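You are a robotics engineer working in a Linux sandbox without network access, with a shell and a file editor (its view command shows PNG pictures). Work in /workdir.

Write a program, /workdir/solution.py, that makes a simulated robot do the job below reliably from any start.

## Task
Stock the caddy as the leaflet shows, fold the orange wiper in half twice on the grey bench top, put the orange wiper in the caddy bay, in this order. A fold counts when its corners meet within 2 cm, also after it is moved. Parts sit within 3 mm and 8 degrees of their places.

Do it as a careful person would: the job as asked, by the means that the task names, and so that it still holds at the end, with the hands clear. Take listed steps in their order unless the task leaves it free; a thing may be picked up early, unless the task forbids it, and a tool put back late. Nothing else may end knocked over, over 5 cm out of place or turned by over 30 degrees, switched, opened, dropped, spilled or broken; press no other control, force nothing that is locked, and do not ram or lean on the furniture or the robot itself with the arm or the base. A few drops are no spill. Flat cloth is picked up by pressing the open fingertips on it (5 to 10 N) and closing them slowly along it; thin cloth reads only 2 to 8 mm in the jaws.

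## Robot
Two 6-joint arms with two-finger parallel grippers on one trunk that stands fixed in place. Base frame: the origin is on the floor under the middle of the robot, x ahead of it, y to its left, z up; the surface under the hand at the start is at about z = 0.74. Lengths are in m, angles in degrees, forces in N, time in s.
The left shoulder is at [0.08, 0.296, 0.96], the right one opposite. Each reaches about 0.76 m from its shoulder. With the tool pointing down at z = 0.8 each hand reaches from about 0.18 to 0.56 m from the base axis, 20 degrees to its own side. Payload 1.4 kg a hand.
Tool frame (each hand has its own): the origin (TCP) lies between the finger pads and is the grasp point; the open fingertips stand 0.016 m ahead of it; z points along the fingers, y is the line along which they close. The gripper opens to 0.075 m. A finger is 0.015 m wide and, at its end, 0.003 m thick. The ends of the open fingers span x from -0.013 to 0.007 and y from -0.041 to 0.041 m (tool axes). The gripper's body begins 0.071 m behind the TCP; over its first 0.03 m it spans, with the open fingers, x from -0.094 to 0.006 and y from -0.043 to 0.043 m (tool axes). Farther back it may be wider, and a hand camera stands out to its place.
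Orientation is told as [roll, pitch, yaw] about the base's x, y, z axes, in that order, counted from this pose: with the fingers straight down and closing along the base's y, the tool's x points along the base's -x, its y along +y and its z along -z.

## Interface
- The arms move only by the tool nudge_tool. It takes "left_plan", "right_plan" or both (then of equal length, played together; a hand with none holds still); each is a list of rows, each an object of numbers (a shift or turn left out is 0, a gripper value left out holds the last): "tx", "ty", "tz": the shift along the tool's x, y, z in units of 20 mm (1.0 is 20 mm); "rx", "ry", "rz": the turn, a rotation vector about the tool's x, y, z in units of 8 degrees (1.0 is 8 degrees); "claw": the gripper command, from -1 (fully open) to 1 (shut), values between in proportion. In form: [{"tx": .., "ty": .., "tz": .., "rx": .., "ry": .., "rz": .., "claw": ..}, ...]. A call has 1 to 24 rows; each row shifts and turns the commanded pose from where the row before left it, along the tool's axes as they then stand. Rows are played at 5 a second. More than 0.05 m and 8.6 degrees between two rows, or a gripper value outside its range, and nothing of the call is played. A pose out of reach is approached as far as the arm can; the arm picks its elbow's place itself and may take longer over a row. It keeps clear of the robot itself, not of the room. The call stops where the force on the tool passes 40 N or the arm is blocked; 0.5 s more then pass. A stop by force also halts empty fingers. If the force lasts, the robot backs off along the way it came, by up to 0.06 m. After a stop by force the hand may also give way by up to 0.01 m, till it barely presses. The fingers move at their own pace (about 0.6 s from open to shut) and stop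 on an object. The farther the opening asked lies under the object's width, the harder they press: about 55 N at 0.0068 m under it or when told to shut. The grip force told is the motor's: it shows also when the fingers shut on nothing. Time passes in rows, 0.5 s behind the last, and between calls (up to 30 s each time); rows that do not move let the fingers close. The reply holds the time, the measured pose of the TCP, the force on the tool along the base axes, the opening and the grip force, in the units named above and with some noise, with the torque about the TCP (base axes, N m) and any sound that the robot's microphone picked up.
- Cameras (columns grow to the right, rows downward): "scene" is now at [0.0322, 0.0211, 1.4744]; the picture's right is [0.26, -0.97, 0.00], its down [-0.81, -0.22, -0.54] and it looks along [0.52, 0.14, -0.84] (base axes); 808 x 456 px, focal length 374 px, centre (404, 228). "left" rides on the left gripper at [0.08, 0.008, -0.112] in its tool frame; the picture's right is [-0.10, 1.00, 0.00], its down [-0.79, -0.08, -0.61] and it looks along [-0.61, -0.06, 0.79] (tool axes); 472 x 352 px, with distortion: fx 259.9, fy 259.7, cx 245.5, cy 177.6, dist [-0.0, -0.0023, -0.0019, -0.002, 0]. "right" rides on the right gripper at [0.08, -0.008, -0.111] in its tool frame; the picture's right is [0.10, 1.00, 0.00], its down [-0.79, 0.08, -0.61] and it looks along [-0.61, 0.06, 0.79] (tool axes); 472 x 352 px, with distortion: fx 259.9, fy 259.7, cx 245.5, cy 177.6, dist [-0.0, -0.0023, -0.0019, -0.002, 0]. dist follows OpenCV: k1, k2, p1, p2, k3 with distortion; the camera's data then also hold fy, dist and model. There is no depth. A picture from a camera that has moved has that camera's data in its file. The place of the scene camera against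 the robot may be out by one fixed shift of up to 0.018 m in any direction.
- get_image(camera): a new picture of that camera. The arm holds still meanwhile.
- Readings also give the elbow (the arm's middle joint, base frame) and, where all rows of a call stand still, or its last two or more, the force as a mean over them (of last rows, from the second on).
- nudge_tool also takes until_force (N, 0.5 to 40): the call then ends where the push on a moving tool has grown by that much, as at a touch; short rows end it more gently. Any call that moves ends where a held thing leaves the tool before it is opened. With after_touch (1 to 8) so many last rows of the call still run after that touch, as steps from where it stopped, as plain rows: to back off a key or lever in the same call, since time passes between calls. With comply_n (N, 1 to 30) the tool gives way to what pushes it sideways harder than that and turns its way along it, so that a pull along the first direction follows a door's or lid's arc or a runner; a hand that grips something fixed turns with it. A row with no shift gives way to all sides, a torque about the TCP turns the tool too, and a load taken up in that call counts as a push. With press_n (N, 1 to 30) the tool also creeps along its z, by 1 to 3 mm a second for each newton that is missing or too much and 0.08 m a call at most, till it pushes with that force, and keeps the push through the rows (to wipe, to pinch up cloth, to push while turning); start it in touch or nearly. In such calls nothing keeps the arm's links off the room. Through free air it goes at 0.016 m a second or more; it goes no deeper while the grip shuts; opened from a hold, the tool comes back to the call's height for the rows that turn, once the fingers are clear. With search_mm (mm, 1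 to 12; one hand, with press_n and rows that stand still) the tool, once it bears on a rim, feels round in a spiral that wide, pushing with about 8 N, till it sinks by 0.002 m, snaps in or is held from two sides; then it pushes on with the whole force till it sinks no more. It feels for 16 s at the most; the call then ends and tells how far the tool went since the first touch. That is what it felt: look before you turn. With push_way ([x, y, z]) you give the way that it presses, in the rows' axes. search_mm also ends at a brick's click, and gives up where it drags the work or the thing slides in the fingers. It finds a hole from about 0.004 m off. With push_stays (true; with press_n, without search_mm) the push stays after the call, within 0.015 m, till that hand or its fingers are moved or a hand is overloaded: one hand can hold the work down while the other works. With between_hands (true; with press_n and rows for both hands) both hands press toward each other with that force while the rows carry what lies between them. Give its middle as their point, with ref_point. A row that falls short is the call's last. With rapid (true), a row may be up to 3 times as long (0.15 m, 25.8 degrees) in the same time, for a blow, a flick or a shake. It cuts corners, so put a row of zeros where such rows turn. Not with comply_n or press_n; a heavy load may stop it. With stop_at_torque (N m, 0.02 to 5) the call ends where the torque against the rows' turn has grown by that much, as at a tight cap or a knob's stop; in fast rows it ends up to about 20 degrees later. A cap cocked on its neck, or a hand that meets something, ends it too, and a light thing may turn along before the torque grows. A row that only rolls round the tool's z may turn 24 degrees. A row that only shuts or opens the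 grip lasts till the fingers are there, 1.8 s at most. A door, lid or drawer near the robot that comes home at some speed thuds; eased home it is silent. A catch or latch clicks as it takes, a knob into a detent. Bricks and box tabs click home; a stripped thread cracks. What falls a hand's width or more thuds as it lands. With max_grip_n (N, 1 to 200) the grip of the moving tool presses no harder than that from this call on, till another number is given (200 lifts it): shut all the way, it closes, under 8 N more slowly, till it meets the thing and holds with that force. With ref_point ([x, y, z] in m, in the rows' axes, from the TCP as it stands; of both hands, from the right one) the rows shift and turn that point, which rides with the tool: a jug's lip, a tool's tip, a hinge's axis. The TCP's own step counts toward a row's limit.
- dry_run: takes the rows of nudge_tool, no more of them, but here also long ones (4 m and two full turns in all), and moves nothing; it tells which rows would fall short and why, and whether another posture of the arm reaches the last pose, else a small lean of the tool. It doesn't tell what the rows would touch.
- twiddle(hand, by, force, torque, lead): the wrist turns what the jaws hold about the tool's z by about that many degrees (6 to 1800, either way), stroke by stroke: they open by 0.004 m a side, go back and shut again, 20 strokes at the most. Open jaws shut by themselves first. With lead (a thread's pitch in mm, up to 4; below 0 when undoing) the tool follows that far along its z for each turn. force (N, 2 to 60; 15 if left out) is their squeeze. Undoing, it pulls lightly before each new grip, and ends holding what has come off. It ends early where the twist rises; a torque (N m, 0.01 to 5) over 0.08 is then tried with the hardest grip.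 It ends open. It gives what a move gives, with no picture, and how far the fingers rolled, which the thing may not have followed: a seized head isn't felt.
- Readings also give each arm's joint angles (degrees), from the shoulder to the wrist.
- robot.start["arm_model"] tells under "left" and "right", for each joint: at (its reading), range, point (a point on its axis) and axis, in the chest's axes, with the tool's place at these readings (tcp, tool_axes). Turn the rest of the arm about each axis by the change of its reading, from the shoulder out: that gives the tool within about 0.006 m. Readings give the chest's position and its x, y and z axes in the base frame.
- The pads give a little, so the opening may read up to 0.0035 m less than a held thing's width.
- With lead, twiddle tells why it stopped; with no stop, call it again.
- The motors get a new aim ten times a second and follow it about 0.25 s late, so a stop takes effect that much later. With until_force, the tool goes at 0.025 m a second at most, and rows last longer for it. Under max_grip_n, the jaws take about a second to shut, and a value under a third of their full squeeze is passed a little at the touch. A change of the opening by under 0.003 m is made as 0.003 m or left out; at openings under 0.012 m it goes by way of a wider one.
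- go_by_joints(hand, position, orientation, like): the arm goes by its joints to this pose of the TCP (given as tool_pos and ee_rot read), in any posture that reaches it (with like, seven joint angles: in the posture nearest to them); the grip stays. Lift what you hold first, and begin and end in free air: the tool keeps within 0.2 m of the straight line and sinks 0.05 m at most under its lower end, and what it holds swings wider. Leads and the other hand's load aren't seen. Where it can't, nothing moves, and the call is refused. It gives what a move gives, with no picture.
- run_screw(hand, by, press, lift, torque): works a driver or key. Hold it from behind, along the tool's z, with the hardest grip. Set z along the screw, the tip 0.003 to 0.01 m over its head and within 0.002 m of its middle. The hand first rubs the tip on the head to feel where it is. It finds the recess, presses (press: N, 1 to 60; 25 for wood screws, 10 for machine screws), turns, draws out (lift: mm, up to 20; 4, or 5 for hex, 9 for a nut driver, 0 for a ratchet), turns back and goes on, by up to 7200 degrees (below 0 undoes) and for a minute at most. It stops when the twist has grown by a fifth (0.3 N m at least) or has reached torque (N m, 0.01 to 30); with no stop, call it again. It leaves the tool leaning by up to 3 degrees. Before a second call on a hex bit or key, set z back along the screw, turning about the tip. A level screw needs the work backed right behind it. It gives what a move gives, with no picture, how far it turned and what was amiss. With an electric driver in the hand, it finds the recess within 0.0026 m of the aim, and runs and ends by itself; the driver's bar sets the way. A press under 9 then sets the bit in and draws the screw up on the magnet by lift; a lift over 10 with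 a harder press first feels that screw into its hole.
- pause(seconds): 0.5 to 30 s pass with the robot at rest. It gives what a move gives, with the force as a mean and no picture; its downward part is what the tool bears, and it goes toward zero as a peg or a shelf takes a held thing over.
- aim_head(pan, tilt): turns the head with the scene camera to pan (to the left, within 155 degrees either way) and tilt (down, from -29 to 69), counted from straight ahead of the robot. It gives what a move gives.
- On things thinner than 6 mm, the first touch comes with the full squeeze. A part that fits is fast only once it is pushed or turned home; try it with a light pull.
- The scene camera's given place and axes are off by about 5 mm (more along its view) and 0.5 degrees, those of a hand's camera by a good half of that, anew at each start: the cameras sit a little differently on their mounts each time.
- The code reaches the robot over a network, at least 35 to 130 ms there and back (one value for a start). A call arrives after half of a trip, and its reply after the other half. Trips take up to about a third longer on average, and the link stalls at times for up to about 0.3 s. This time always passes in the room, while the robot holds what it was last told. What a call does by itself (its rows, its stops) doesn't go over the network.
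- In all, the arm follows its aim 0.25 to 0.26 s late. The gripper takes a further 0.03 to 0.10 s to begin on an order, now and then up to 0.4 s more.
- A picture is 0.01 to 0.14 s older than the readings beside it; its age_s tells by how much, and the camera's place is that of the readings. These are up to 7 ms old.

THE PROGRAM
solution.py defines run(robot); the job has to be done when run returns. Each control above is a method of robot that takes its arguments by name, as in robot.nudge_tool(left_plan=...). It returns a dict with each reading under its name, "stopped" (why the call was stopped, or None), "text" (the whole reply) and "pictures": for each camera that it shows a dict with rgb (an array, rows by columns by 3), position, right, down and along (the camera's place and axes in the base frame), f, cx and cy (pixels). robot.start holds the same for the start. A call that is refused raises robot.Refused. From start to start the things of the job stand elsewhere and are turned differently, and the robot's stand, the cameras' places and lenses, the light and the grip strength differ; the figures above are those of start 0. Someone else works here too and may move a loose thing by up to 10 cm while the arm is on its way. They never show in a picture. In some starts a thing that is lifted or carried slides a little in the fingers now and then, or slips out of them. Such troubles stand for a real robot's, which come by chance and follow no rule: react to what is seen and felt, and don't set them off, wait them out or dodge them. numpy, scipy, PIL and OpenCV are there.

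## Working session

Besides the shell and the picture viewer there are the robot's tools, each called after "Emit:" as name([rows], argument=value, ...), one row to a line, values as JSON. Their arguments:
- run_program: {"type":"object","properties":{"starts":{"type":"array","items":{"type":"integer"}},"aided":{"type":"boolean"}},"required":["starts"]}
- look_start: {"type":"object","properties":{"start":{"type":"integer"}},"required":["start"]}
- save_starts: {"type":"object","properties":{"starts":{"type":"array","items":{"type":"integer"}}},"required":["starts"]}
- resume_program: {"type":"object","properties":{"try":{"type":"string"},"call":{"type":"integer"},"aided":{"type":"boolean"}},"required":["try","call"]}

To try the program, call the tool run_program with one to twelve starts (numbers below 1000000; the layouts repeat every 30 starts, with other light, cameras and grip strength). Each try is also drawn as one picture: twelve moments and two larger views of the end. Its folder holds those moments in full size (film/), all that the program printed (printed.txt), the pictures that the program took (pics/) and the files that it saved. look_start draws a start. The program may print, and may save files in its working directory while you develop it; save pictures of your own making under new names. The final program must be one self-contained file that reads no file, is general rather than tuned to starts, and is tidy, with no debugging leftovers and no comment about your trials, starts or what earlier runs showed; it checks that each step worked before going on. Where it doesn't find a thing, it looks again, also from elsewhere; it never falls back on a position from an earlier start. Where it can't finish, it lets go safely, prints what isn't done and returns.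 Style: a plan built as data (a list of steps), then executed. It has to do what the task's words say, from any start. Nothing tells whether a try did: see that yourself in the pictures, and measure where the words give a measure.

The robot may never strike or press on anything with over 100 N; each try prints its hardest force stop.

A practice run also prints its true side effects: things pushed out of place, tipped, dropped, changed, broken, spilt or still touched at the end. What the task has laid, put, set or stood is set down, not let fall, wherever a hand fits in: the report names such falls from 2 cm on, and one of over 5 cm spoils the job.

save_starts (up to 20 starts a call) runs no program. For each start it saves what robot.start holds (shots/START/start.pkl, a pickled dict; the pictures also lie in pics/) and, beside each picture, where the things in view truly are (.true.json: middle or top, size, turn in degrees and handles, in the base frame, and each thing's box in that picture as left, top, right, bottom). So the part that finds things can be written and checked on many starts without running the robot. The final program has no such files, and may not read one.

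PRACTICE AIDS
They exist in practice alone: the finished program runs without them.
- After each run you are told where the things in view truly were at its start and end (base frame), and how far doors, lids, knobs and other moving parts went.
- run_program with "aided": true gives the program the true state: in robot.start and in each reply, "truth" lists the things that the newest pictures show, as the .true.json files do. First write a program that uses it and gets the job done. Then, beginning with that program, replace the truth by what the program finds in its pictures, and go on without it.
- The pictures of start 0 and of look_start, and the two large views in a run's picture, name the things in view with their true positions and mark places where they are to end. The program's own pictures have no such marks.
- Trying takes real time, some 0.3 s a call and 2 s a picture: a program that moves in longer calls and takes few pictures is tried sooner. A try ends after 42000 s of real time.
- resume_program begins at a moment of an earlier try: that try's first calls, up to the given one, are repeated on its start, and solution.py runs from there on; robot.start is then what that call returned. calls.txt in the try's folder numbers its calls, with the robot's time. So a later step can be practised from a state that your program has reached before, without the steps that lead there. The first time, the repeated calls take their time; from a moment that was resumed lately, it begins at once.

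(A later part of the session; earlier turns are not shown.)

```bash
cd /workdir/dev; cat src/60_wiper.py; cat c12lib.py c13.py; cat dbg.py
```

```text
# ---------------------------------------------------------------- seeing the wiper

WIPER_SIDE = 0.30
WIPER_Z = BENCH_Z + 0.002
WIPER_CHART = Chart((0.10, -0.85), (0.90, 0.40), 0.001)


def wiper_cover(view):
    """For each pixel the share that the wiper takes up."""
    red, green, blue = np.moveaxis(view.smooth + 5, -1, 0)
    orange = (red > 2.0 * blue) & (red > 1.45 * green) & (green > 1.15 * blue)
    core = largest_patch(ndimage.binary_opening(orange, np.ones((5, 5))))
    if core.sum() < 250:
        raise Trouble("the wiper is not seen")
    warm = view.rgb[..., 0] - view.rgb[..., 2]
    usual = blurred(warm * core, 4) / np.maximum(blurred(core, 4), 1e-6)
    usual = np.where(ndimage.binary_dilation(core, iterations=12), usual, np.inf)
    return np.where(core, 1, np.clip(warm / np.maximum(usual, 0.5 * np.median(warm[core])), 0, 1)).astype(np.float32)


@dataclass
class Corner:
    """Where two straight stretches of an outline meet: their directions from there, their lengths."""

    point: np.ndarray
    ways: np.ndarray
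    lengths: np.ndarray
    blunt: float

    @property
    def angle(self):
        return np.degrees(np.arccos(self.ways[0] @ self.ways[1]))


def line_through(points):
    """The middle and direction of the line that fits points, and their greatest distance from it."""
    offsets = points - points.mean(0)
    way = np.linalg.svd(offsets, full_matrices=False)[2][0]
    return points.mean(0), way * np.sign(way @ offsets[-1]), np.abs(np.cross(offsets, way)[:, 2]).max()


class Outline:
    """The wiper's outline as if it all lay at one height, counter-clockwise from above."""

    def __init__(self, view, z=WIPER_Z):
        pixels = view.project(WIPER_CHART.points(z))
        self.seen = view.inside(pixels, 0)
        if view.tool is not None:
            self.seen &= ~cover(view, view.pose, (view.tool, view.opening), grow=3)(pixels)
        mask = (view.sample(pixels, blurred(wiper_cover(view), 0.5)) > 0.5) & self.seen
        self.mask = ndimage.binary_fill_holes(largest_patch(mask))
        if self.mask.sum() < 1000:
            raise Trouble("the wiper is not on the bench")
        border = cv2.findContours(self.mask.astype(np.uint8), cv2.RETR_EXTERNAL, cv2.CHAIN_APPROX_NONE)[0][0]
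        places = ndimage.gaussian_filter1d(WIPER_CHART.place(border[:, 0, ::-1]), 1.5, axis=0, mode="wrap")
        run = np.cumsum(np.linalg.norm(places - np.roll(places, 1, 0), axis=1))
        even = np.arange(0, run[-1], 0.001)
        self.points = np.c_[np.stack([np.interp(even, run, each) for each in places.T], 1), np.full(len(even), z)]
        self.sure = WIPER_CHART.read(ndimage.minimum_filter(self.seen, 7), self.points) > 0.5
        self.area = self.mask.sum() * WIPER_CHART.cell**2
        self.middle = at_height(WIPER_CHART.place(np.argwhere(self.mask).mean(0)), z)

    def farthest(self, heading):
        return self.points[(self.points @ level(heading)).argmax()]

    @cached_property
    def depth(self):
        return ndimage.distance_transform_edt(self.mask) * WIPER_CHART.cell

    @cached_property
    def corners(self):
        before, after = (unit(np.roll(self.points, shift, 0) - self.points) for shift in (20, -20))
        bend = np.degrees(np.arctan2(np.cross(-before, after)[:, 2], -(before * after).sum(1)))
        corners = []
        for index in np.flatnonzero((bend == ndimage.maximum_filter1d(bend, 41, mode="wrap")) & (bend > 45)):
            sides = [(index + way * np.arange(8, 320)) % len(bend) for way in (1, -1)]
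            if not all(self.sure[side[:25]].all() for side in sides):
                continue
            lengths = [max(n for n in range(20, 313, 4) if n == 20 or line_through(self.points[side[:n]])[2] < 0.004)
                       for side in sides]
            (a, a_way, _), (b, b_way, _) = (line_through(self.points[side[:min(n, 50)]]) for side, n in zip(sides, lengths))
            point = a + a_way * np.cross(b - a, b_way)[2] / np.cross(a_way, b_way)[2]
            corners.append(Corner(point, np.array([a_way, b_way]), (np.array(lengths) + 8) / 1000,
                                  np.linalg.norm(self.points - point, axis=1).min()))
        return corners

    def corner_near(self, point):
        near = [corner.point for corner in self.corners if np.linalg.norm((corner.point - point)[:2]) < 0.03]
        if not near:
            raise Trouble("a corner of the wiper is not where it was")
        return min(near, key=lambda corner: np.linalg.norm(corner - point))

    def offset_from(self, earlier, near):
        """By how much the cloth around a point is shifted against an earlier outline."""
        window, wider = (Chart(near - reach, near + reach, 0.001).points(0) for reach in (0.06, 0.075))
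        seen, now = (np.float32(WIPER_CHART.read(each, wider)) for each in (self.seen, self.mask))
        before = np.float32(2 * WIPER_CHART.read(earlier.mask, window) - 1)
        scores = cv2.matchTemplate((2 * now - 1) * seen, before, cv2.TM_CCORR)
        scores /= np.maximum(cv2.matchTemplate(seen, np.ones_like(before), cv2.TM_CCORR), 1)
        shifts = (np.moveaxis(np.indices(scores.shape), 0, -1) - (np.array(scores.shape) - 1) / 2) * 0.001
        best = np.unravel_index((scores - 100 * (shifts**2).sum(-1)).argmax(), scores.shape)
        dbg('offset', shifts[best], scores[best])  #dbg
        if scores[best] < 0.6:
            raise Trouble("the wiper has been moved")
        return at_height(shifts[best], 0)


# ---------------------------------------------------------------- handling the wiper

PINCH_OPENING = 0.036


@dataclass
class Pinch:
    """The place between the fingertips on the cloth, and the hand's heading."""

    place: np.ndarray
    heading: float
    opening: float = PINCH_OPENING
    cost: float = 0.0

    def moved(self, motion):
        return replace(self, place=carry(motion, self.place), heading=self.heading + heading_of(motion[:3, 0]))


def taking(start, turn, end):
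    """The level motion that takes one point to another and turns about it."""
    return pose_of(end) @ turn_about_z(turn) @ pose_of(-start)


def tip_of(pose):
    """The lowest point between the fingertips."""
    return carry(pose, FINGER_END + [np.clip(-0.1 * pose[2, 0], 0, 0.007), 0, 0])


def tips(rig, hands=SIDE):
    return {hand: tip_of(rig.arms[hand].pose) for hand in hands}


def pinch_poses(room, hand, pinch):
    """Poses with level jaws that put the fingertips on a pinch's place, each with its cost, best first."""
    leans = np.arange(-20, 56, 5.0)
    axes = tool_axes(pinch.heading, leans)
    points = pinch.place - axes @ FINGER_END - axes[:, :, 0] * np.clip(leans / 600, 0, 0.007)[:, None]
    fits = in_reach(hand, points, axes, spare=0.015, room=8) & in_reach(hand, points + 0.04 * UP, axes, room=6)
    twist = wrapped(pinch.heading - heading_of(pinch.place - arm_root(hand)))
    gaps = room.clearance(arm_balls(hand, points, axes, pinch.opening))
    costs = (leans / 25) ** 2 + (twist / 60) ** 2 + crowding(gaps, 0.015)
    return [(costs[k], pose_of(points[k], axes[k])) for k in np.argsort(costs) if fits[k] and costs[k] < 100]


def pinches_along(place, way, opening=PINCH_OPENING):
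    """Both pinches at a place whose jaws close along a direction."""
    return [Pinch(place, heading_of(way) + turn, opening) for turn in (-90, 90)]


def pinches_near(outline, point, way, inset=0.008):
    """For each heading the pinch nearest to a point that has both fingertips on the cloth.

    Those cost least that close along the given direction.
    """
    places = Chart(point - 0.06, point + 0.06, 0.002).points(WIPER_Z).reshape(-1, 3)
    pinches = []
    for heading in heading_of(way) + np.arange(-180, 180, 7.5):
        apart = level(heading + 90) * (PINCH_OPENING / 2 + 0.0015)
        inside = np.minimum(*(WIPER_CHART.read(outline.depth, places + side * apart) for side in (-1, 1)))
        costs = np.linalg.norm(places - point, axis=1) + 5 * np.maximum(inset - inside, 0)
        pinches.append(Pinch(places[costs.argmin()], heading, cost=costs.min() / 0.01 + 6 - 6 * abs(unit(apart) @ unit(way))))
    return pinches


@dataclass
class Hold:
    """A hand's pinch, its pose for taking it and its pose for laying the cloth down."""

    pinch: Pinch
    start: np.ndarray
    end: np.ndarray
    cost: float


def choose_holds(room, candidates, motion):
    """The cheapest hold for each hand that keeps the arms apart before and after a motion."""
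    options = {}
    for hand, pinches in candidates.items():
        holds = [Hold(pinch, start, end, pinch.cost + first + last) for pinch in pinches for (first, start), (last, end)
                 in product(*(pinch_poses(room, hand, each)[::2] for each in (pinch, pinch.moved(motion))))]
        options[hand] = sorted(holds, key=lambda hold: hold.cost)[:60]
    for holds in sorted(product(*options.values()), key=lambda holds: sum(hold.cost for hold in holds)):
        stages = zip(*([balls_at(hand, hold.start), balls_at(hand, hold.end)] for hand, hold in zip(options, holds)))
        if len(holds) == 1 or all(balls_apart(*stage) > 0.04 for stage in stages):
            dbg('chosen', [(round(h.cost, 1), round(h.pinch.heading), h.pinch.place, [round(np.degrees(np.arcsin(-q[2, 0]))) for q in (h.start, h.end)]) for h in holds])  #dbg
            return dict(zip(options, holds))
    raise Trouble("the hands cannot take the wiper where it lies")


def touch_down(rig, poses):
    """From just above these poses, lower the fingertips until they touch."""
    above = {hand: shifted(pose, 0.010 * UP) for hand, pose in poses.items()}
    rig.move_together({hand: [pose] for hand, pose in above.items()}, step=0.02)
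    rig.settle(above, within=0.0015, tries=3)
    for hand in poses:
        rig.push(hand, -0.03 * UP, step=0.005, until_force=3)
        dbg('touch', hand, tip_of(rig.arms[hand].pose) - tip_of(poses[hand]), rig.arms[hand].force)  #dbg


def take_holds(rig, room, holds, adjust, hover=0.04):
    """Press the fingertips on the cloth and close them along it; returns the jaws' openings.

    adjust(hand, outline) gives the motion that corrects a pinch by what the hand's camera sees.
    """
    opening = max(hold.pinch.opening for hold in holds.values())
    travel(rig, room, {hand: shifted(hold.start, hover * UP) for hand, hold in holds.items()}, opening=opening)
    poses = {hand: adjust(hand, Outline(rig.look(hand))) @ hold.start for hand, hold in holds.items()}
    touch_down(rig, poses)
    for hand in holds:
        arm = rig.arms[hand]
        for _ in range(3):
            if not rig.sweep({hand: np.zeros(3)}, arm.opening, 0, press_n=8, push_way=(-arm.read[2, :3]).tolist()):
                break
        dbg('pinched', hand, tip_of(rig.arms[hand].pose) - tip_of(poses[hand]), rig.arms[hand].force, rig.arms[hand].opening)  #dbg
        rig.look(hand)  #dbg
    rig.lift_off(holds, 0.045)
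    if min(rig.arms[hand].opening for hand in holds) < 0.0012:
        raise Trouble("the fingers did not catch the wiper")
    return {hand: rig.arms[hand].opening for hand in holds}


def lead_wiper(rig, room, tracks, ends=None, step=0.025, **options):
    """Lead fingertips along equally long lists of points while the hands turn toward end poses."""
    wishes = {}
    for hand, track in tracks.items():
        start = rig.arms[hand].pose
        shares = np.arange(1, len(track) + 1) / len(track)
        wishes[hand] = [at_tip(point, turning(hand, start, ends[hand] if ends else start, share))
                        for point, share in zip(track, shares)]
    follow(rig, room, wishes, step=step, **options)
    if any(rig.arms[hand].opening < 0.0008 for hand in tracks):
        raise Trouble("the wiper slipped out of the fingers")


def line(start, end, count):
    return np.linspace(start, end, count + 1)[1:]


def raise_wiper(rig, room, tops, ends):
    """Lift the held cloth off the bench and bring the fingertips to their tops."""
    starts = tips(rig, tops)
    first, last = (np.mean(list(each.values()), 0) for each in (starts, tops))
    shares = line(0, 1, 8)
    middles = first + (last - first) * np.c_[shares**2, shares**2, np.minimum(1.3 * shares, 1)]
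    tracks = {}
    for hand in tops:
        out, goal = starts[hand] - first, tops[hand] - last
        turns = heading_of(out) + wrapped(heading_of(goal) - heading_of(out)) * np.clip(2 * shares - 1, 0, 1)
        tracks[hand] = middles + level(turns) * line(np.linalg.norm(out), np.linalg.norm(goal), 8)[:, None]
    lead_wiper(rig, room, tracks, ends, step=0.03, rest=2)


def stretch(rig):
    """Part the hands until the cloth between them is taut; returns how far apart they are."""
    left, right = rig.arms["left"], rig.arms["right"]
    way = unit(left.point - right.point)
    slack = (right.force - left.force) @ way
    for _ in range(12):
        rig.play({hand: [shifted(arm.command, 0.006 * SIDE[hand] * way)] for hand, arm in rig.arms.items()}, rest=2)
        span = np.linalg.norm(np.subtract(*tips(rig).values()))
        dbg('span', round(span, 4), round((right.force - left.force) @ way, 1), round(slack, 1))  #dbg
        if (right.force - left.force) @ way > 4:
            break
    return span


def lay_wiper(rig, room, ends, toward, length, drag=0.08, taut=False):
    """Let the held cloth hang free, then draw it toward a heading while it sinks onto the bench."""
    lasts = {hand: tip_of(pose) for hand, pose in ends.items()}
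    rise = (length + 0.02) * UP - (length + drag) * level(toward)
    raise_wiper(rig, room, {hand: last + rise for hand, last in lasts.items()}, ends)
    if taut:
        across = lasts["left"] - lasts["right"]
        wider = unit(across) * stretch(rig) - across
        lasts = {hand: last + SIDE[hand] * wider / 2 for hand, last in lasts.items()}
    rig.look('scene'); W('hanging')  #dbg
    lead_wiper(rig, room, {hand: line(last + rise, last + 0.02 * UP, 8) for hand, last in lasts.items()}, ends)
    return {hand: shifted(pose, lasts[hand] - tip_of(pose)) for hand, pose in ends.items()}


def let_go(rig, room, hands, opening=0.03):
    rig.play({hand: [rig.arms[hand].command] for hand in hands}, opening=opening, rest=1)
    travel(rig, room, {hand: park_pose(hand) for hand in hands})


def press_close(rig,h,shift,force=8):
    arm=rig.arms[h]; o0=arm.opening
    for _ in range(3):
        if not rig.sweep({h:shift*arm.opening/o0},arm.opening,0,press_n=force,push_way=(-arm.read[2,:3]).tolist()): break
def hem_at(o,p,inward,half=0.018):
    along=np.cross(UP,inward); offs=[]
    for s in (-half,half):
        d=o.points-p-s*along; m=(np.abs(d@along)<0.004)&(np.abs(d@inward)<0.03)&o.sure
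        offs.append(np.median(d[m]@inward) if m.any() else np.nan)
    return np.array(offs)
def quad(o,heading):
    return {h:[o.corner_near(o.farthest(heading+SIDE[h]*a)) for a in (45,135)] for h in SIDE}
def ridge(rig,room,o,bias,insets,turn,end,toward,hover=0.09):
    q=quad(o,0)
    def pinch(h,seen,a,b):
        w=unit(a-b); inward=level(heading_of(w)-90*SIDE[h]); p=(a+b)/2+w*bias; offs=hem_at(seen,p,inward); dbg('hem',h,a,b,round(np.linalg.norm(a-b),4),offs)
        return p+inward*(np.nanmax(np.r_[offs,-0.01])+insets[h])
    P={h:pinch(h,o,*q[h]) for h in SIDE}; across=P['left']-P['right']
    motion=taking(P['left'],turn+90-heading_of(across),end)
    holds=choose_holds(room,{h:pinches_along(P[h],q[h][0]-q[h][1]) for h in SIDE},motion)
    def adjust(h,seen):
        a,b=[seen.corner_near(p) for p in q[h]]; return taking(P[h],0,pinch(h,seen,a,b))
    dbg(take_holds(rig,room,holds,adjust,hover)); rig.look('left'); rig.look('right')
    ends=lay_wiper(rig,room,{h:k.end for h,k in holds.items()},toward,0.14,drag=0.05)
    rig.look('scene'); FE('laid'); dbg(tips(rig)); rig.look('left'); rig.look('right')
    let_go(rig,room,SIDE,0.02)
def scoop_pose(room,h,edge,inward,inset,outside,roll,z=WIPER_Z,lean=None):
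    way=level(inward); opening=inset+outside
    opts=[(c,p,hd) for hd in (inward-90,inward+90) for c,p in pinch_poses(room,h,Pinch(at_height(edge+way*(inset-outside)/2,z),hd,opening))]
    c,pose,hd=min(opts,key=lambda t:t[0]+(0 if lean is None else abs(np.degrees(np.arcsin(-t[1][2,0]))-lean))); sgn=np.sign(level(hd+90)@way)
    tip=tip_of(pose); R=Rotation.from_rotvec(level(hd)*roll*sgn,degrees=True).as_matrix()
    return pose_of(tip)@pose_of(np.zeros(3),R)@pose_of(-tip)@pose
def scoop(rig,room,h,edge,inward,inset,outside,roll=4,lead=0.008,force=8,lean=None,lift=0.09):
    arm=rig.arms[h]; way=level(inward); opening=inset+outside; pose=scoop_pose(room,h,edge,inward,inset,outside,roll,lean=lean)
    travel(rig,room,{h:shifted(pose,0.03*UP)},opening=opening); touch_down(rig,{h:pose}); rig.look(h); t0=tips(rig)[h]
    press_close(rig,h,way*(opening/2+lead),force); d=tips(rig)[h]-t0; dbg('scoop',h,arm.opening,'pin moved in',round(d@way-opening/2,4),d,arm.force); rig.look(h); W('scooped')
    at=at_tip(carry(arm.pose,FINGER_END),pose[:3,:3])
    rig.lift_off([h],0.045); rig.move(h,shifted(at,lift*UP+way*lift*0.5),step=0.02); rig.look(h); dbg('lifted',arm.opening,tips(rig)[h]); W('lifted')
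    return at
def unscoop(rig,room,h,at,inward,opening):
    way=level(inward); touch_down(rig,{h:at})
    rig.sweep({h:-way*(opening/2+0.006)-0.002*UP},0.003,opening); rig.look(h); W('opened')
    rig.move(h,shifted(rig.arms[h].pose,0.05*UP),step=0.02); rig.look(h); W('left')
def press_close(rig,h,shift,force=8):
    arm=rig.arms[h]; o0=arm.opening
    for _ in range(3):
        if not rig.sweep({h:shift*arm.opening/o0},arm.opening,0,press_n=force,push_way=(-arm.read[2,:3]).tolist()): break
def hem_at(o,p,inward,half=0.018):
    along=np.cross(UP,inward); offs=[]
    for s in (-half,half):
        d=o.points-p-s*along; m=(np.abs(d@along)<0.004)&(np.abs(d@inward)<0.03)&o.sure
        offs.append(np.median(d[m]@inward) if m.any() else np.nan)
    return np.array(offs)
def quad(o,heading):
    return {h:[o.corner_near(o.farthest(heading+SIDE[h]*a)) for a in (45,135)] for h in SIDE}
def ridge(rig,room,o,bias,insets,turn,end,toward,hover=0.09):
    q=quad(o,0)
    def pinch(h,seen,a,b):
        w=unit(a-b); inward=level(heading_of(w)-90*SIDE[h]); p=(a+b)/2+w*bias; offs=hem_at(seen,p,inward); dbg('hem',h,a,b,round(np.linalg.norm(a-b),4),offs)
        return p+inward*(np.nanmax(np.r_[offs,-0.01])+insets[h])
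    P={h:pinch(h,o,*q[h]) for h in SIDE}; across=P['left']-P['right']
    motion=taking(P['left'],turn+90-heading_of(across),end)
    holds=choose_holds(room,{h:pinches_along(P[h],q[h][0]-q[h][1]) for h in SIDE},motion)
    def adjust(h,seen):
        a,b=[seen.corner_near(p) for p in q[h]]; return taking(P[h],0,pinch(h,seen,a,b))
    dbg(take_holds(rig,room,holds,adjust,hover)); rig.look('left'); rig.look('right')
    ends=lay_wiper(rig,room,{h:k.end for h,k in holds.items()},toward,0.14,drag=0.05)
    rig.look('scene'); FE('laid'); dbg(tips(rig)); rig.look('left'); rig.look('right')
    let_go(rig,room,SIDE,0.02)
def scoop_pose(room,h,edge,inward,inset,outside,roll,z=WIPER_Z,lean=None):
    way=level(inward); opening=inset+outside
    opts=[(c,p,hd) for hd in (inward-90,inward+90) for c,p in pinch_poses(room,h,Pinch(at_height(edge+way*(inset-outside)/2,z),hd,opening))]
    c,pose,hd=min(opts,key=lambda t:t[0]+(0 if lean is None else abs(np.degrees(np.arcsin(-t[1][2,0]))-lean))); sgn=np.sign(level(hd+90)@way)
    tip=tip_of(pose); R=Rotation.from_rotvec(level(hd)*roll*sgn,degrees=True).as_matrix()
    return pose_of(tip)@pose_of(np.zeros(3),R)@pose_of(-tip)@pose
def scoop(rig,room,h,edge,inward,inset,outside,roll=4,lead=0.008,force=8,lean=None,lift=0.09):
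    arm=rig.arms[h]; way=level(inward); opening=inset+outside; pose=scoop_pose(room,h,edge,inward,inset,outside,roll,lean=lean)
    travel(rig,room,{h:shifted(pose,0.03*UP)},opening=opening); touch_down(rig,{h:pose}); rig.look(h); t0=tips(rig)[h]
    press_close(rig,h,way*(opening/2+lead),force); d=tips(rig)[h]-t0; dbg('scoop',h,arm.opening,'pin moved in',round(d@way-opening/2,4),d,arm.force); rig.look(h); W('scooped')
    at=at_tip(carry(arm.pose,FINGER_END),pose[:3,:3])
    rig.lift_off([h],0.045); rig.move(h,shifted(at,lift*UP+way*lift*0.5),step=0.02); rig.look(h); dbg('lifted',arm.opening,tips(rig)[h]); W('lifted')
    return at
def unscoop(rig,room,h,at,inward,opening):
    way=level(inward); touch_down(rig,{h:at})
    rig.sweep({h:-way*(opening/2+0.006)-0.002*UP},0.003,opening); rig.look(h); W('opened')
    rig.move(h,shifted(rig.arms[h].pose,0.05*UP),step=0.02); rig.look(h); W('left')
def run(robot):
    rig,caddy=dev_setup(robot,park=False); room=dev_room(caddy); cx,cy=caddy[:2,3]
    o=survey(rig,'strip'); h='right'
    c=o.corner_near(o.farthest(-45)); at=scoop(rig,room,h,c,135,0.038,0.010); unscoop(rig,room,h,at,135,0.048)
    c=o.corner_near(o.farthest(135)); at=scoop(rig,room,h,c,-45,0.038,0.010); unscoop(rig,room,h,at,-45,0.048)
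    c=np.array([0.41,-0.085,WIPER_Z]); at=scoop(rig,room,h,c,-90,0.03,0.008,lean=25); unscoop(rig,room,h,at,-90,0.04)
# ---- dev only
import pickle as _pk, time as _time, os as _os
np.set_printoptions(precision=4, suppress=True, linewidth=200)
class _D: n=0; t0=_time.time(); truth={}; calls=0; time=0; on=True; last=None; tag=''
def dbg(*a):
    if _D.on: print(f'[{_time.time()-_D.t0:.0f}s c{_D.calls} t{_D.time}]',*a,file=open('log.txt','a'))
    else: print(*a)
def dbg_move(rig,hand,reply,options):
    arm=rig.arms[hand]
    print(f'c{_D.calls} t{reply["time"]}',hand,'at',arm.point,'lag',np.round((arm.command[:3,3]-arm.read[:3,3])*1e3,1),round(gap(arm.command,arm.read)[1],1),'F',arm.force,'open',arm.opening,options,reply['stopped'],
          [l for l in reply['text'].split('\n') if not l.startswith(('left_','right_','time:','chest','head pan')) and 'joints allow' not in l],file=open('moves.txt','a'))
def dbg_view(rig,camera,view):
    d=dict(vars(view)); d['rgb']=np.clip(np.round(view.rgb),0,255).astype(np.uint8)
    view.n=_D.n
    _pk.dump(dict(view=d,cam=camera,truth=_D.truth,calls=_D.calls),open(f'v{_D.n:03d}_{camera}.pkl','wb')); _D.n+=1
def dbg_save(name,**k):
    if _D.on: _pk.dump(k,open(f's{_D.n:03d}_{name}.pkl','wb'))
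def dbg_img(name,im):
    if _D.on: cv2.imwrite(f'i{_D.n:03d}_{name}.png',np.clip(im,0,255).astype(np.uint8)[...,::-1])
class Rec:
    def __init__(s,r):
        s._r=r; s.start=r.start; s.Refused=r.Refused; s._t(r.start)
    def _t(s,rep):
        _D.last=rep; _D.time=rep.get('time',_D.time)
        _D.truth={**_D.truth,**{t['name']:t for t in rep.get('truth') or []}}
    def __getattr__(s,n):
        def f(**k):
            rep=getattr(s._r,n)(**k); _D.calls+=1; s._t(rep); return rep
        return f
def load_view(f):
    d=_pk.load(open(f,'rb')); v=View.__new__(View); vars(v).update(d['view']); v.rgb=v.rgb.astype(np.float32); v.truth=d['truth']; v.cam=d['cam']; v.calls=d['calls']; return v
def start_sig(robot):
    p=robot.start['pictures']; return tuple(np.round(np.r_[p['scene']['position'],robot.start['head pan, tilt']],3).tolist())
def dev_setup(robot,park=True):
    rig=Rig(robot); sig=start_sig(robot) if 'left' in robot.start.get('pictures',{}) else None
    if park:
        rig.swing({h:park_pose(h) for h in SIDE}); rig.take(robot.aim_head(pan=0,tilt=57))
    if sig in _CAL or (sig is None and _USE):
        c=_CAL[sig or _USE]
        for h,a in rig.arms.items(): a.errors,a.camera_error=map(np.array,c['arms'][h])
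        rig.scene_error=np.array(c['scene']); caddy=np.array(c['caddy'])
    else:
        view=rig.look('scene'); seen=find_caddy(view)
        caddy=calibrate(rig,dev_room(seen))
        rig.scene_error=fit_scene_camera(view,caddy,seen)
    dbg_save('cal',sig=sig,caddy=caddy,arms={h:(a.errors,a.camera_error) for h,a in rig.arms.items()},scene=rig.scene_error)
    _D.caddy=caddy
    return rig,caddy
def mine(points): return np.array(points)
def W(tag=''):
    if 'orange wiper' not in _D.truth: return
    w=_D.truth['orange wiper']; c=mine(w['own_corners']); dbg('wiper',tag,np.round(c,3).tolist(),w['lies_open'],w['top_z'],'sides',np.round(np.linalg.norm(c-np.roll(c,1,0),axis=1),3)); return c
def dev_room(caddy):
    cx,cy=caddy[:2,3]
    return Room(caddy,cx-0.19,cy+0.385,((cx+(0.26 if cx<0.37 else 0.235),cy-0.36,0.7),(cx+0.5,cy+0.22,1.06)),{k:Part(k,at_height(carry(caddy,k.socket),BAY_Z)) for k in KINDS})
def FE(tag):
    c=W(tag)
    if c is None: return
    d=lambda i,j:np.linalg.norm(c[i]-c[j]); dbg(tag,'fold1 err',np.round(min([d(0,1),d(2,3)],[d(0,3),d(1,2)],key=max),4),'all',round(max(d(i,j) for i in range(4) for j in range(i)),4))
def survey(rig,tag):
    o=Outline(rig.look('scene')); dbg(tag,round(o.area,4),[(np.round(c.point[:2],3).tolist(),round(c.angle),c.lengths.tolist(),round(float(c.blunt),3)) for c in o.corners]); FE(tag); return o
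```

```bash
cd /workdir/dev; cat build.py L.sh; cat src/40_room.py; python3 build.py c13.py 25
```

```text
#!/usr/bin/env python3
"""build.py [exp.py|dev|final] [start to use when resuming] : solution.py from src/ (+ dbg + experiment); also lib.py for offline use"""
import sys,glob,os,re,pickle
import numpy as np
os.chdir(os.path.dirname(os.path.abspath(__file__)))
src=''.join(open(f).read() for f in sorted(glob.glob('src/*.py')))
cal=pickle.load(open('calcache.pkl','rb')) if os.path.exists('calcache.pkl') else {}
L=lambda a:np.round(a,6).tolist()
for f in sorted(glob.glob('../runs/*/s*_cal.pkl')):
    c=pickle.load(open(f,'rb'))
    if c.get('sig') and len(c['arms']['left'][0])==12: cal[c['sig']]=dict(start=int(f.split('/')[2].split('start')[1]),caddy=L(c['caddy']),scene=L(c['scene']),arms={h:(L(a),L(b)) for h,(a,b) in c['arms'].items()})
pickle.dump(cal,open('calcache.pkl','wb'))
use=[s for s,c in cal.items() if len(sys.argv)>2 and c['start']==int(sys.argv[2])]
d=open('dbg.py').read()+f'\n_CAL={cal!r}\n_USE={use[0] if use else None}\n'
open('lib.py','w').write(src+'\n'+d+'\n_D.on=False\n')
if len(sys.argv)>1:
    if sys.argv[1]=='final':
        out=''.join(l for l in src.splitlines(True) if not l.rstrip().endswith('#dbg')).rstrip()+'\n'
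    else:
        out=src+'\n'+d+'\n'+(open(sys.argv[1]).read() if sys.argv[1]!='dev' else '')+'\n_run=run\ndef run(robot):\n    try: _run(Rec(robot))\n    except Exception:\n        import traceback; dbg(traceback.format_exc()[-900:])\n'
    compile(out,'solution.py','exec'); open('../solution.py','w').write(out)
#!/bin/bash
# L.sh RUN [cols] [scale] [lo] [hi] [filter]
cd /workdir/dev; grep -v "] track .* [0-9]\{1,2\}\.[0-9]$" ../runs/$1/log.txt | grep -v "${X:-zzz}" | grep -v '^    ~\|^    \^' | sed 's/np.float64//g; s/array//g; s/\[[0-9]*s c/[c/' | cut -c1-${C:-230}; python3 mv.py $1 ${4:-0} ${5:-999} ${2:-5} ${3:-1} $6
# ---------------------------------------------------------------- keeping clear

# Balls along an arm: shares of shoulder, elbow and the two wrist points, and the radius.
ARM_BALLS = np.array([(0, 1 - s, s, 0, 0.045) for s in np.linspace(0, 1, 6)] + [(0, 0, 0.3, 0.7, 0.042)])
TRUNK = (-0.3, -0.44, 0.84), (0.145, 0.44, 0.93)
TWEAKS = np.array(list(product(range(-70, 71, 10), range(-70, 71, 10), (-30, 0, 30))), float)


def other(hand):
    return "left" if hand == "right" else "right"


def box_distance(points, low, high):
    outside = np.maximum(np.subtract(low, points), points - high)
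    return np.linalg.norm(np.maximum(outside, 0), axis=-1) + np.minimum(outside.max(-1), 0)


def arm_balls(hand, points, axes, opening):
    """Middles and radii of balls that fill hand and arm at these tool points and axes."""
    balls = hand_balls(hand, opening)
    joints = arm_points(hand, solve_arm(hand, points, axes)[0])
    middles = [points[..., None, :] + balls[:, :3] @ np.swapaxes(axes, -1, -2), ARM_BALLS[:, :4] @ joints]
    return np.concatenate(middles, -2), np.r_[balls[:, 3], ARM_BALLS[:, 4]]


def balls_at(hand, pose, opening=0.04):
    return arm_balls(hand, pose[:3, 3], pose[:3, :3], opening)


def balls_apart(balls, others):
    """The least gap between each of many sets of balls and one other set."""
    (middles, radii), (other_middles, other_radii) = balls, others
    gaps = (cdist(middles.reshape(-1, 3), other_middles) - other_radii).min(1)
    return (gaps.reshape(middles.shape[:-1]) - radii).min(-1)


@dataclass
class Room:
    """What stands on and around the bench."""

    caddy: np.ndarray
    front: float
    wall: float
    leaflet: tuple
    parts: dict = field(default_factory=dict)

    def distance(self, points, but=None):
        """How far points are from everything other than the bench top."""
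        local = carry(np.linalg.inv(self.caddy), points)
        outer = box_distance(local, np.r_[-CADDY_HALF, 0], np.r_[CADDY_HALF, DECK_Z])
        bay = box_distance(local - BAY_MIDDLE, (-BAY_HALF, -BAY_HALF, 0), (BAY_HALF, BAY_HALF, 2))
        gaps = [np.maximum(outer, -bay), self.wall - points[..., 1], box_distance(points, *self.leaflet),
                box_distance(points, *TRUNK)]
        return np.min(gaps + [part.distance(points) for kind, part in self.parts.items() if kind != but], 0)

    def clearance(self, balls, but=None):
        """The least gap that balls leave; the fingers' small ones may come down to the bench."""
        middles, radii = balls
        above = np.where(radii > 0.0075, middles[..., 2] - BENCH_Z, np.inf)
        return (np.minimum(self.distance(middles, but), above) - radii).min(-1)


def crowding(gaps, wanted):
    """A cost that is nothing at the wanted gap and steep toward no gap."""
    return 30 * (np.maximum(wanted - gaps, 0) / wanted) ** 2 + 300 * (gaps < 0.15 * wanted)


def plan_track(room, hand, wishes, others, opening, free_end=True):
    """Poses that keep the wished fingertip places, turned as little as reach and clearance need.

    The first wish is where the hand is; others lists the other arm's balls at each wish.
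    """
    turns = Rotation.from_rotvec(TWEAKS, degrees=True).as_matrix()
    changes = cdist(TWEAKS, TWEAKS, "sqeuclidean") / 20**2
    sizes = (TWEAKS**2).sum(1) / 35**2
    total, layers = np.where(sizes > 0, np.inf, 0), []
    for wish, beside in zip(wishes[1:], others[1:]):
        axes = turns @ wish[:3, :3]
        points = carry(wish, FINGER_END) - axes @ FINGER_END
        fits = in_reach(hand, points, axes, spare=0.012, room=6)
        costs = sizes + 2000 + 5000 * np.maximum(0.012 - solve_arm(hand, points, axes)[1], 0)
        if fits.any():
            balls = arm_balls(hand, points[fits], axes[fits], opening)
            costs[fits] = (sizes[fits] + crowding(room.clearance(balls), 0.02)
                           + crowding(balls_apart(balls, beside), 0.05))
        through = total[:, None] + changes
        layers.append((through.argmin(0), points, axes))
        total = through.min(0) + costs
    choice, track = total.argmin() if free_end else sizes.argmin(), []
    dbg('track', hand, len(wishes), round(total[choice], 1))  #dbg
    for before, points, axes in reversed(layers):
        track.insert(0, pose_of(points[choice], axes[choice]))
        choice = before[choice]
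    return track


def follow(rig, room, wishes, free_end=True, **options):
    """Lead one hand or both through equally many wished poses."""
    count = len(next(iter(wishes.values())))
    tracks = {hand: [arm.pose] + list(wishes.get(hand, [arm.pose] * count)) for hand, arm in rig.arms.items()}
    for hand in wishes:
        beside = [balls_at(other(hand), pose) for pose in tracks[other(hand)]]
        opening = max(rig.arms[hand].opening, options.get("opening") or 0)
        tracks[hand][1:] = plan_track(room, hand, tracks[hand], beside, opening, free_end)
    stopped = rig.move_together({hand: tracks[hand][1:] for hand in wishes}, **options)
    behind = max(gap(rig.arms[hand].pose, tracks[hand][-1])[0] for hand in wishes)
    if stopped or behind > 0.04:
        raise Trouble(f"a move was cut short ({stopped or 'out of reach'})")


def heading_for(hand, pose):
    """The tool's heading if it were stood upright, counted from the way that its arm points."""
    x, z = pose[:3, 0], pose[:3, 2]
    radial = heading_of(pose[:3, 3] - arm_root(hand))
    return radial + wrapped(heading_of(-x - x[2] / (1 - z[2]) * (z - UP)) - radial)


def turning(hand, start, end, share):
    """Axes part of the way between two poses, going round by the side that the wrist allows."""
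    first, last = heading_for(hand, start), heading_for(hand, end)
    untwisted = blend(start @ turn_about_z(first), end @ turn_about_z(last), share)
    return (untwisted @ turn_about_z(-first - share * (last - first)))[:3, :3]


def at_tip(tip, axes):
    return pose_of(tip - axes @ FINGER_END, axes)


def arch(hand, start, end, height, count=8):
    """Wished poses that rise to a height, cross over and come down."""
    first, last = carry(start, FINGER_END), carry(end, FINGER_END)
    tops = [at_height(tip, max(tip[2], height)) for tip in (first, last)]
    shares = np.linspace(0, 1, count - 1)
    return [at_tip(tops[0] + share * (tops[1] - tops[0]), turning(hand, start, end, share)) for share in shares] + [end]


def travel(rig, room, goals, height=BENCH_Z + 0.13, **options):
    ways = {hand: arch(hand, rig.arms[hand].pose, goal, height) for hand, goal in goals.items()}
    follow(rig, room, ways, free_end=False, **options)
```

Emit:
resume_program(try="034_start25", call=120, aided=true)

```text
start 25: the program ran to its end; ended at 293 s after 59 calls; force stops 0; side effects: none; picture: runs/036_start25/film.png
truly, at the start (base frame, m): oil bottle middle [0.507, 0.265, 0.784], turned -85.0 degrees; spirit bottle middle [0.41, 0.229, 0.778], turned -69.0 degrees; grease pot middle [0.462, 0.385, 0.764], turned 4.0 degrees; polish bottle middle [0.58, 0.252, 0.774], turned -128.0 degrees; swab tube middle [0.555, 0.142, 0.78], turned 46.0 degrees; brass brush middle [0.453, 0.217, 0.781], turned -90.0 degrees; go gauge middle [0.301, 0.254, 0.773], turned -85.0 degrees; loupe middle [0.197, 0.29, 0.761], turned 62.0 degrees; no-go gauge middle [0.254, 0.328, 0.773], turned -67.0 degrees; bristle brush middle [0.225, 0.215, 0.781],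 turned -93.0 degrees; orange wiper middle [0.373, -0.197, 0.763], its own corners [[0.375, -0.222, 0.741], [0.304, -0.263, 0.741], [0.411, -0.177, 0.748], [0.425, -0.092, 0.741]], 23% lying open; grey bench top top [0.498, -0.16, 0.74], turned -90.0 degrees; caddy bay top [0.298, 0.055, 0.744], turned -90.0 degrees; care caddy middle [0.348, 0.055, 0.752], turned -90.0 degrees; leaflet middle [0.707, -0.02, 0.873], turned -88.0 degrees
truly, at the end (base frame, m): oil bottle middle [0.507, 0.265, 0.784], turned -85.0 degrees; spirit bottle middle [0.41, 0.229, 0.778], turned -69.0 degrees; grease pot middle [0.462, 0.385, 0.764], turned 4.0 degrees; polish bottle middle [0.58, 0.252, 0.774], turned -128.0 degrees; swab tube middle [0.555, 0.142, 0.78], turned 46.0 degrees; brass brush middle [0.453, 0.217, 0.781], turned -90.0 degrees; go gauge middle [0.301, 0.254, 0.773], turned -85.0 degrees; loupe middle [0.197, 0.29, 0.761], turned 62.0 degrees; no-go gauge middle [0.254, 0.328, 0.773], turned -67.0 degrees; bristle brush middle [0.225, 0.215, 0.781], turned -93.0 degrees; orange wiper middle [0.409, -0.158, 0.747], its own corners [[0.265, -0.207, 0.745], [0.264, -0.235, 0.741], [0.559, -0.222, 0.744], [0.548, -0.191, 0.743]], 46% lying open; grey bench top top [0.498, -0.16, 0.74], turned -90.0 degrees; caddy bay top [0.298, 0.055, 0.744], turned -90.0 degrees; care caddy middle [0.348, 0.055, 0.752], turned -90.0 degrees; leaflet middle [0.707, -0.02, 0.873], turned -88.0 degrees
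```

```bash
cd /workdir/dev; ./L.sh 036_start25 5 0.8
```

```text
[c1 t224.9] strip 0.0457 [([0.251, -0.242], 97, [0.296, 0.16], 0.002), ([0.545, -0.23], 91, [0.124, 0.292], 0.002), ([0.548, -0.085], 80, [0.308, 0.06], 0.003), ([0.246, -0.079], 85, [0.16, 0.304], 0.004)]
[c1 t224.9] wiper strip [[0.248, -0.21, 0.748], [0.253, -0.241, 0.741], [0.546, -0.229, 0.745], [0.541, -0.212, 0.745]] 0.53 0.758 sides [0.293 0.032 0.293 0.018]
[c1 t224.9] strip fold1 err [0.0322 0.0177] all 0.2986
[c7 t234.2] touch right [-0.0015 -0.0007  0.0005] [-0.1  0.6  0.8]
[c9 t238.4] scoop right 0.0022 pin moved in -0.0149 [ 0.0014  0.0143 -0.002 ] [-1.22 -3.61  9.16]
[c10 t238.4] wiper scooped [[0.261, -0.219, 0.749], [0.261, -0.244, 0.741], [0.538, -0.208, 0.755], [0.542, -0.203, 0.745]] 0.52 0.756 sides [0.281 0.026 0.28  0.012]
[c13 t241.2] lifted 0.0022 [ 0.5023 -0.175   0.8309]
[c13 t241.2] wiper lifted [[0.261, -0.219, 0.749], [0.261, -0.244, 0.741], [0.505, -0.175, 0.842], [0.508, -0.17, 0.832]] 0.45 0.842 sides [0.265 0.026 0.273 0.012]
[c16 t245.1] touch right [0.0015 0.001  0.0019] [-1.1  0.6  0.8]
[c18 t248.4] wiper opened [[0.265, -0.221, 0.749], [0.265, -0.246, 0.741], [0.558, -0.229, 0.741], [0.553, -0.205, 0.742]] 0.53 0.754 sides [0.289 0.026 0.293 0.025]
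[c20 t249.7] wiper left [[0.265, -0.221, 0.749], [0.265, -0.246, 0.741], [0.557, -0.229, 0.745], [0.552, -0.206, 0.743]] 0.53 0.754 sides [0.287 0.026 0.293 0.024]
[c20 t249.7] track right 9 347.3
[c26 t258.4] touch right [ 0.0028 -0.0003  0.0585] [-0.5  0.   0.5]
[c28 t259.2] scoop right 0.0483 pin moved in -0.024 [0. 0. 0.] [ 0.2 -0.7  1.3]
[c29 t259.2] wiper scooped [[0.265, -0.221, 0.749], [0.265, -0.246, 0.741], [0.557, -0.229, 0.745], [0.552, -0.206, 0.743]] 0.53 0.754 sides [0.287 0.026 0.293 0.024]
[c32 t261.8] lifted 0.0483 [ 0.2887 -0.1185  0.8885]
[c32 t261.8] wiper lifted [[0.265, -0.221, 0.749], [0.265, -0.246, 0.741], [0.557, -0.229, 0.745], [0.552, -0.206, 0.743]] 0.53 0.754 sides [0.287 0.026 0.293 0.024]
[c36 t265.8] touch right [-0.0004  0.0002  0.0088] [0.4 0.2 0.5]
[c38 t269.2] wiper opened [[0.265, -0.221, 0.749], [0.265, -0.246, 0.741], [0.557, -0.229, 0.745], [0.552, -0.206, 0.743]] 0.53 0.754 sides [0.287 0.026 0.293 0.024]
[c40 t270.4] wiper left [[0.265, -0.221, 0.749], [0.265, -0.246, 0.741], [0.557, -0.229, 0.745], [0.552, -0.206, 0.743]] 0.53 0.754 sides [0.287 0.026 0.293 0.024]
[c45 t278.0] touch right [ 0.003  -0.0005 -0.0007] [0.8 0.6 1.6]
[c47 t281.7] scoop right 0.0022 pin moved in -0.0161 [ 0.0046 -0.0029 -0.0009] [-2.27  2.91  8.75]
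[c48 t281.7] wiper scooped [[0.271, -0.214, 0.749], [0.265, -0.243, 0.741], [0.557, -0.229, 0.745], [0.549, -0.2, 0.743]] 0.52 0.755 sides [0.278 0.031 0.292 0.03 ]
[c51 t284.3] lifted 0.0022 [ 0.4174 -0.1454  0.8313]
[c51 t284.3] wiper lifted [[0.264, -0.209, 0.744], [0.264, -0.237, 0.741], [0.559, -0.222, 0.745], [0.546, -0.193, 0.743]] 0.39 0.845 sides [0.282 0.028 0.295 0.032]
[c55 t289.0] touch right [0.0034 0.0017 0.0014] [0.4 0.5 1. ]
[c57 t291.9] wiper opened [[0.265, -0.207, 0.745], [0.264, -0.235, 0.741], [0.559, -0.222, 0.744], [0.548, -0.191, 0.743]] 0.46 0.773 sides [0.283 0.028 0.295 0.033]
[c59 t293.2] wiper left [[0.265, -0.207, 0.745], [0.264, -0.235, 0.741], [0.559, -0.222, 0.744], [0.548, -0.191, 0.743]] 0.46 0.773 sides [0.283 0.028 0.295 0.033]
```

View /workdir/view/v.png

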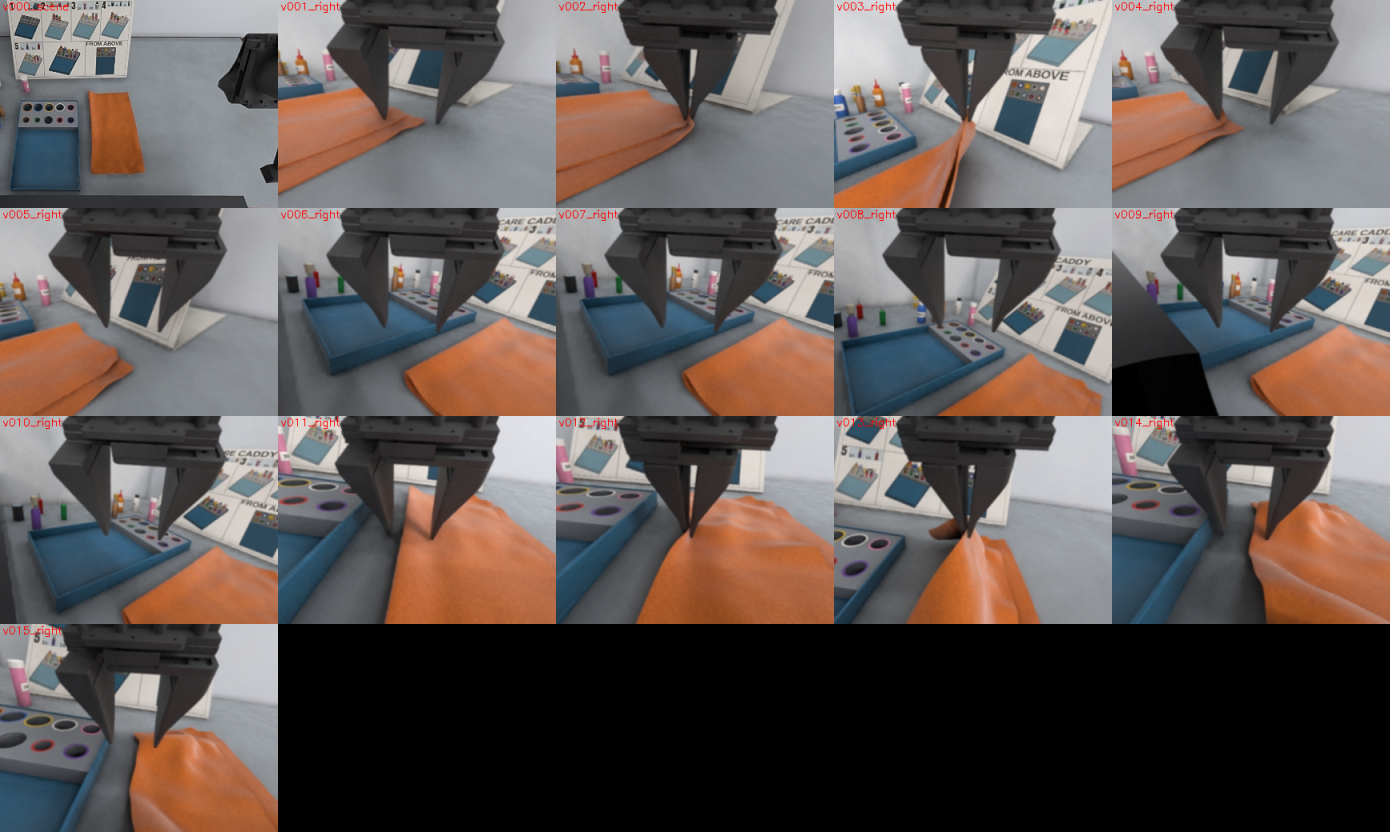

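```bash
cd /workdir/dev
cat > e6.py <<'E'
def run(robot):
    rig,caddy=dev_setup(robot); rng=np.random.default_rng(1); log=[]
    def rec(tag):
        r=_D.last; log.append(dict(tag=tag,reply={k:v for k,v in r.items() if k not in('pictures','truth')},cmd={h:a.command for h,a in rig.arms.items()},read={h:a.read for h,a in rig.arms.items()}))
    def go(ps,tag,**o):
        cmd={h:p for h,p in ps.items()}
        rig.play({h:[p] for h,p in ps.items()},**o)
        rec(tag)
    cx,cy=caddy[:2,3]
    base={'right':[tool_pose([0.36,-0.42,0.86],-10,5),tool_pose([0.5,-0.45,0.86],-30,30)],'left':[tool_pose([0.36,0.1,0.93],-30,5),tool_pose([0.42,0.0,0.93],-40,30)]}
    for k in range(2):
        rig.swing({h:base[h][k] for h in SIDE}); rec('swing')
        for i in range(26):
            s=rng.choice([0.002,0.005,0.015])
            go({h:rig.arms[h].command@small_motion(np.r_[rng.normal(0,s,3),rng.normal(0,s*3,3)]) if i%4 else base[h][k] for h in SIDE},'free',rest=int(rng.choice([0,0,3])))
    h='right'
    for p in (tool_pose([0.36,-0.42,0.765],-10,5),tool_pose([0.5,-0.45,0.765],-30,30)):
        go({h:shifted(p,0.04*UP)},'above'); go({h:p},'near',opening=0.04)
        for i in range(8): go({h:shifted(rig.arms[h].command,-0.004*UP)},'down',rest=3)
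        for i in range(5): go({h:shifted(rig.arms[h].command,np.array([0,0.006,0]))},'side',rest=3)
        for i in range(8): go({h:shifted(rig.arms[h].command,0.004*UP)},'up',rest=3)
        go({h:shifted(p,0.04*UP)},'above')
    dbg_save('log',log=log,start={k:v for k,v in robot.start.items() if k not in('pictures','truth')})
E
sed -i 's/ or gap(arm.command, arm.read)\[0\] > 0.02:/ or gap(arm.command, arm.read)[0] > 0.06:/' src/10_arm.py; python3 build.py e6.py
```

```text
(no output)
```

Emit:
run_program(starts=[25,10])

```text
start 25: the program ran to its end; ended at 126 s after 104 calls; force stops 0; side effects: none; picture: runs/037_start25/film.png
truly, at the start (base frame, m): oil bottle middle [0.507, 0.265, 0.784], turned -85.0 degrees; spirit bottle middle [0.41, 0.229, 0.778], turned -69.0 degrees; grease pot middle [0.462, 0.385, 0.764], turned 4.0 degrees; polish bottle middle [0.58, 0.252, 0.774], turned -128.0 degrees; swab tube middle [0.555, 0.142, 0.78], turned 46.0 degrees; brass brush middle [0.453, 0.217, 0.781], turned -90.0 degrees; go gauge middle [0.301, 0.254, 0.773], turned -85.0 degrees; loupe middle [0.197, 0.29, 0.761], turned 62.0 degrees; no-go gauge middle [0.254, 0.328, 0.773], turned -67.0 degrees; bristle brush middle [0.225, 0.215, 0.781], turned -93.0 degrees; orange wiper middle [0.373, -0.197, 0.763], its own corners [[0.375, -0.222, 0.741], [0.304, -0.263, 0.741], [0.411, -0.177, 0.748], [0.425, -0.092, 0.741]], 23% lying open; grey bench top top [0.498, -0.16, 0.74], turned -90.0 degrees; caddy bay top [0.298, 0.055, 0.744], turned -90.0 degrees; care caddy middle [0.348, 0.055, 0.752], turned -90.0 degrees; leaflet middle [0.707, -0.02, 0.873], turned -88.0 degrees
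truly, at the end (base frame, m): oil bottle middle [0.507, 0.265, 0.784], turned -85.0 degrees; spirit bottle middle [0.41, 0.229, 0.778], turned -69.0 degrees; grease pot middle [0.462, 0.385, 0.764], turned 4.0 degrees; polish bottle middle [0.58, 0.252, 0.774], turned -128.0 degrees; swab tube middle [0.555, 0.142, 0.78], turned 46.0 degrees; brass brush middle [0.453, 0.217, 0.781], turned -90.0 degrees; go gauge middle [0.301, 0.254, 0.773], turned -85.0 degrees; loupe middle [0.197, 0.29, 0.761], turned 62.0 degrees; no-go gauge middle [0.254, 0.328, 0.773], turned -67.0 degrees; bristle brush middle [0.225, 0.215, 0.781], turned -93.0 degrees; orange wiper middle [0.373, -0.197, 0.763], its own corners [[0.375, -0.222, 0.741], [0.304, -0.263, 0.741], [0.411, -0.177, 0.748], [0.425, -0.092, 0.741]], 23% lying open; grey bench top top [0.498, -0.16, 0.74], turned -90.0 degrees; caddy bay top [0.298, 0.055, 0.744], turned -90.0 degrees; care caddy middle [0.348, 0.055, 0.752], turned -90.0 degrees; leaflet middle [0.707, -0.02, 0.873], turned -88.0 degrees

start 10: the program ran to its end; ended at 124 s after 104 calls; force stops 0; side effects: none; picture: runs/037_start10/film.png
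truly, at the start (base frame, m): oil bottle middle [0.657, 0.218, 0.784], turned -141.0 degrees; spirit bottle middle [0.432, 0.379, 0.778], turned 60.0 degrees; grease pot middle [0.621, 0.282, 0.764], turned 175.0 degrees; polish bottle middle [0.462, 0.266, 0.774], turned -141.0 degrees; brass brush middle [0.516, 0.292, 0.781], turned -58.0 degrees; go gauge middle [0.35, 0.187, 0.773], turned -100.0 degrees; loupe middle [0.541, 0.198, 0.761], turned 136.0 degrees; no-go gauge middle [0.447, 0.313, 0.773], turned -69.0 degrees; bristle brush middle [0.448, 0.192, 0.781], turned -62.0 degrees; orange wiper middle [0.545, -0.233, 0.762], its own corners [[0.55, -0.249, 0.741], [0.5, -0.331, 0.749], [0.569, -0.22, 0.741], [0.552, -0.126, 0.741]], 21% lying open; grey bench top top [0.648, -0.16, 0.74], turned -90.0 degrees; caddy bay top [0.448, 0.055, 0.744], turned -90.0 degrees; care caddy middle [0.498, 0.055, 0.752], turned -90.0 degrees
truly, at the end (base frame, m): oil bottle middle [0.657, 0.218, 0.784], turned -141.0 degrees; spirit bottle middle [0.432, 0.379, 0.778], turned 60.0 degrees; grease pot middle [0.621, 0.282, 0.764], turned 175.0 degrees; polish bottle middle [0.462, 0.266, 0.774], turned -141.0 degrees; swab tube middle [0.716, 0.376, 0.78], turned 49.0 degrees; brass brush middle [0.516, 0.292, 0.781], turned -58.0 degrees; go gauge middle [0.35, 0.187, 0.773], turned -100.0 degrees; loupe middle [0.541, 0.198, 0.761], turned 136.0 degrees; no-go gauge middle [0.447, 0.313, 0.773], turned -69.0 degrees; bristle brush middle [0.448, 0.192, 0.781], turned -62.0 degrees; orange wiper middle [0.545, -0.233, 0.762], its own corners [[0.55, -0.249, 0.741], [0.5, -0.331, 0.749], [0.569, -0.22, 0.741], [0.552, -0.126, 0.741]], 21% lying open; grey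 bench top top [0.648, -0.16, 0.74], turned -90.0 degrees; caddy bay top [0.448, 0.055, 0.744], turned -90.0 degrees; care caddy middle [0.498, 0.055, 0.752], turned -90.0 degrees
```

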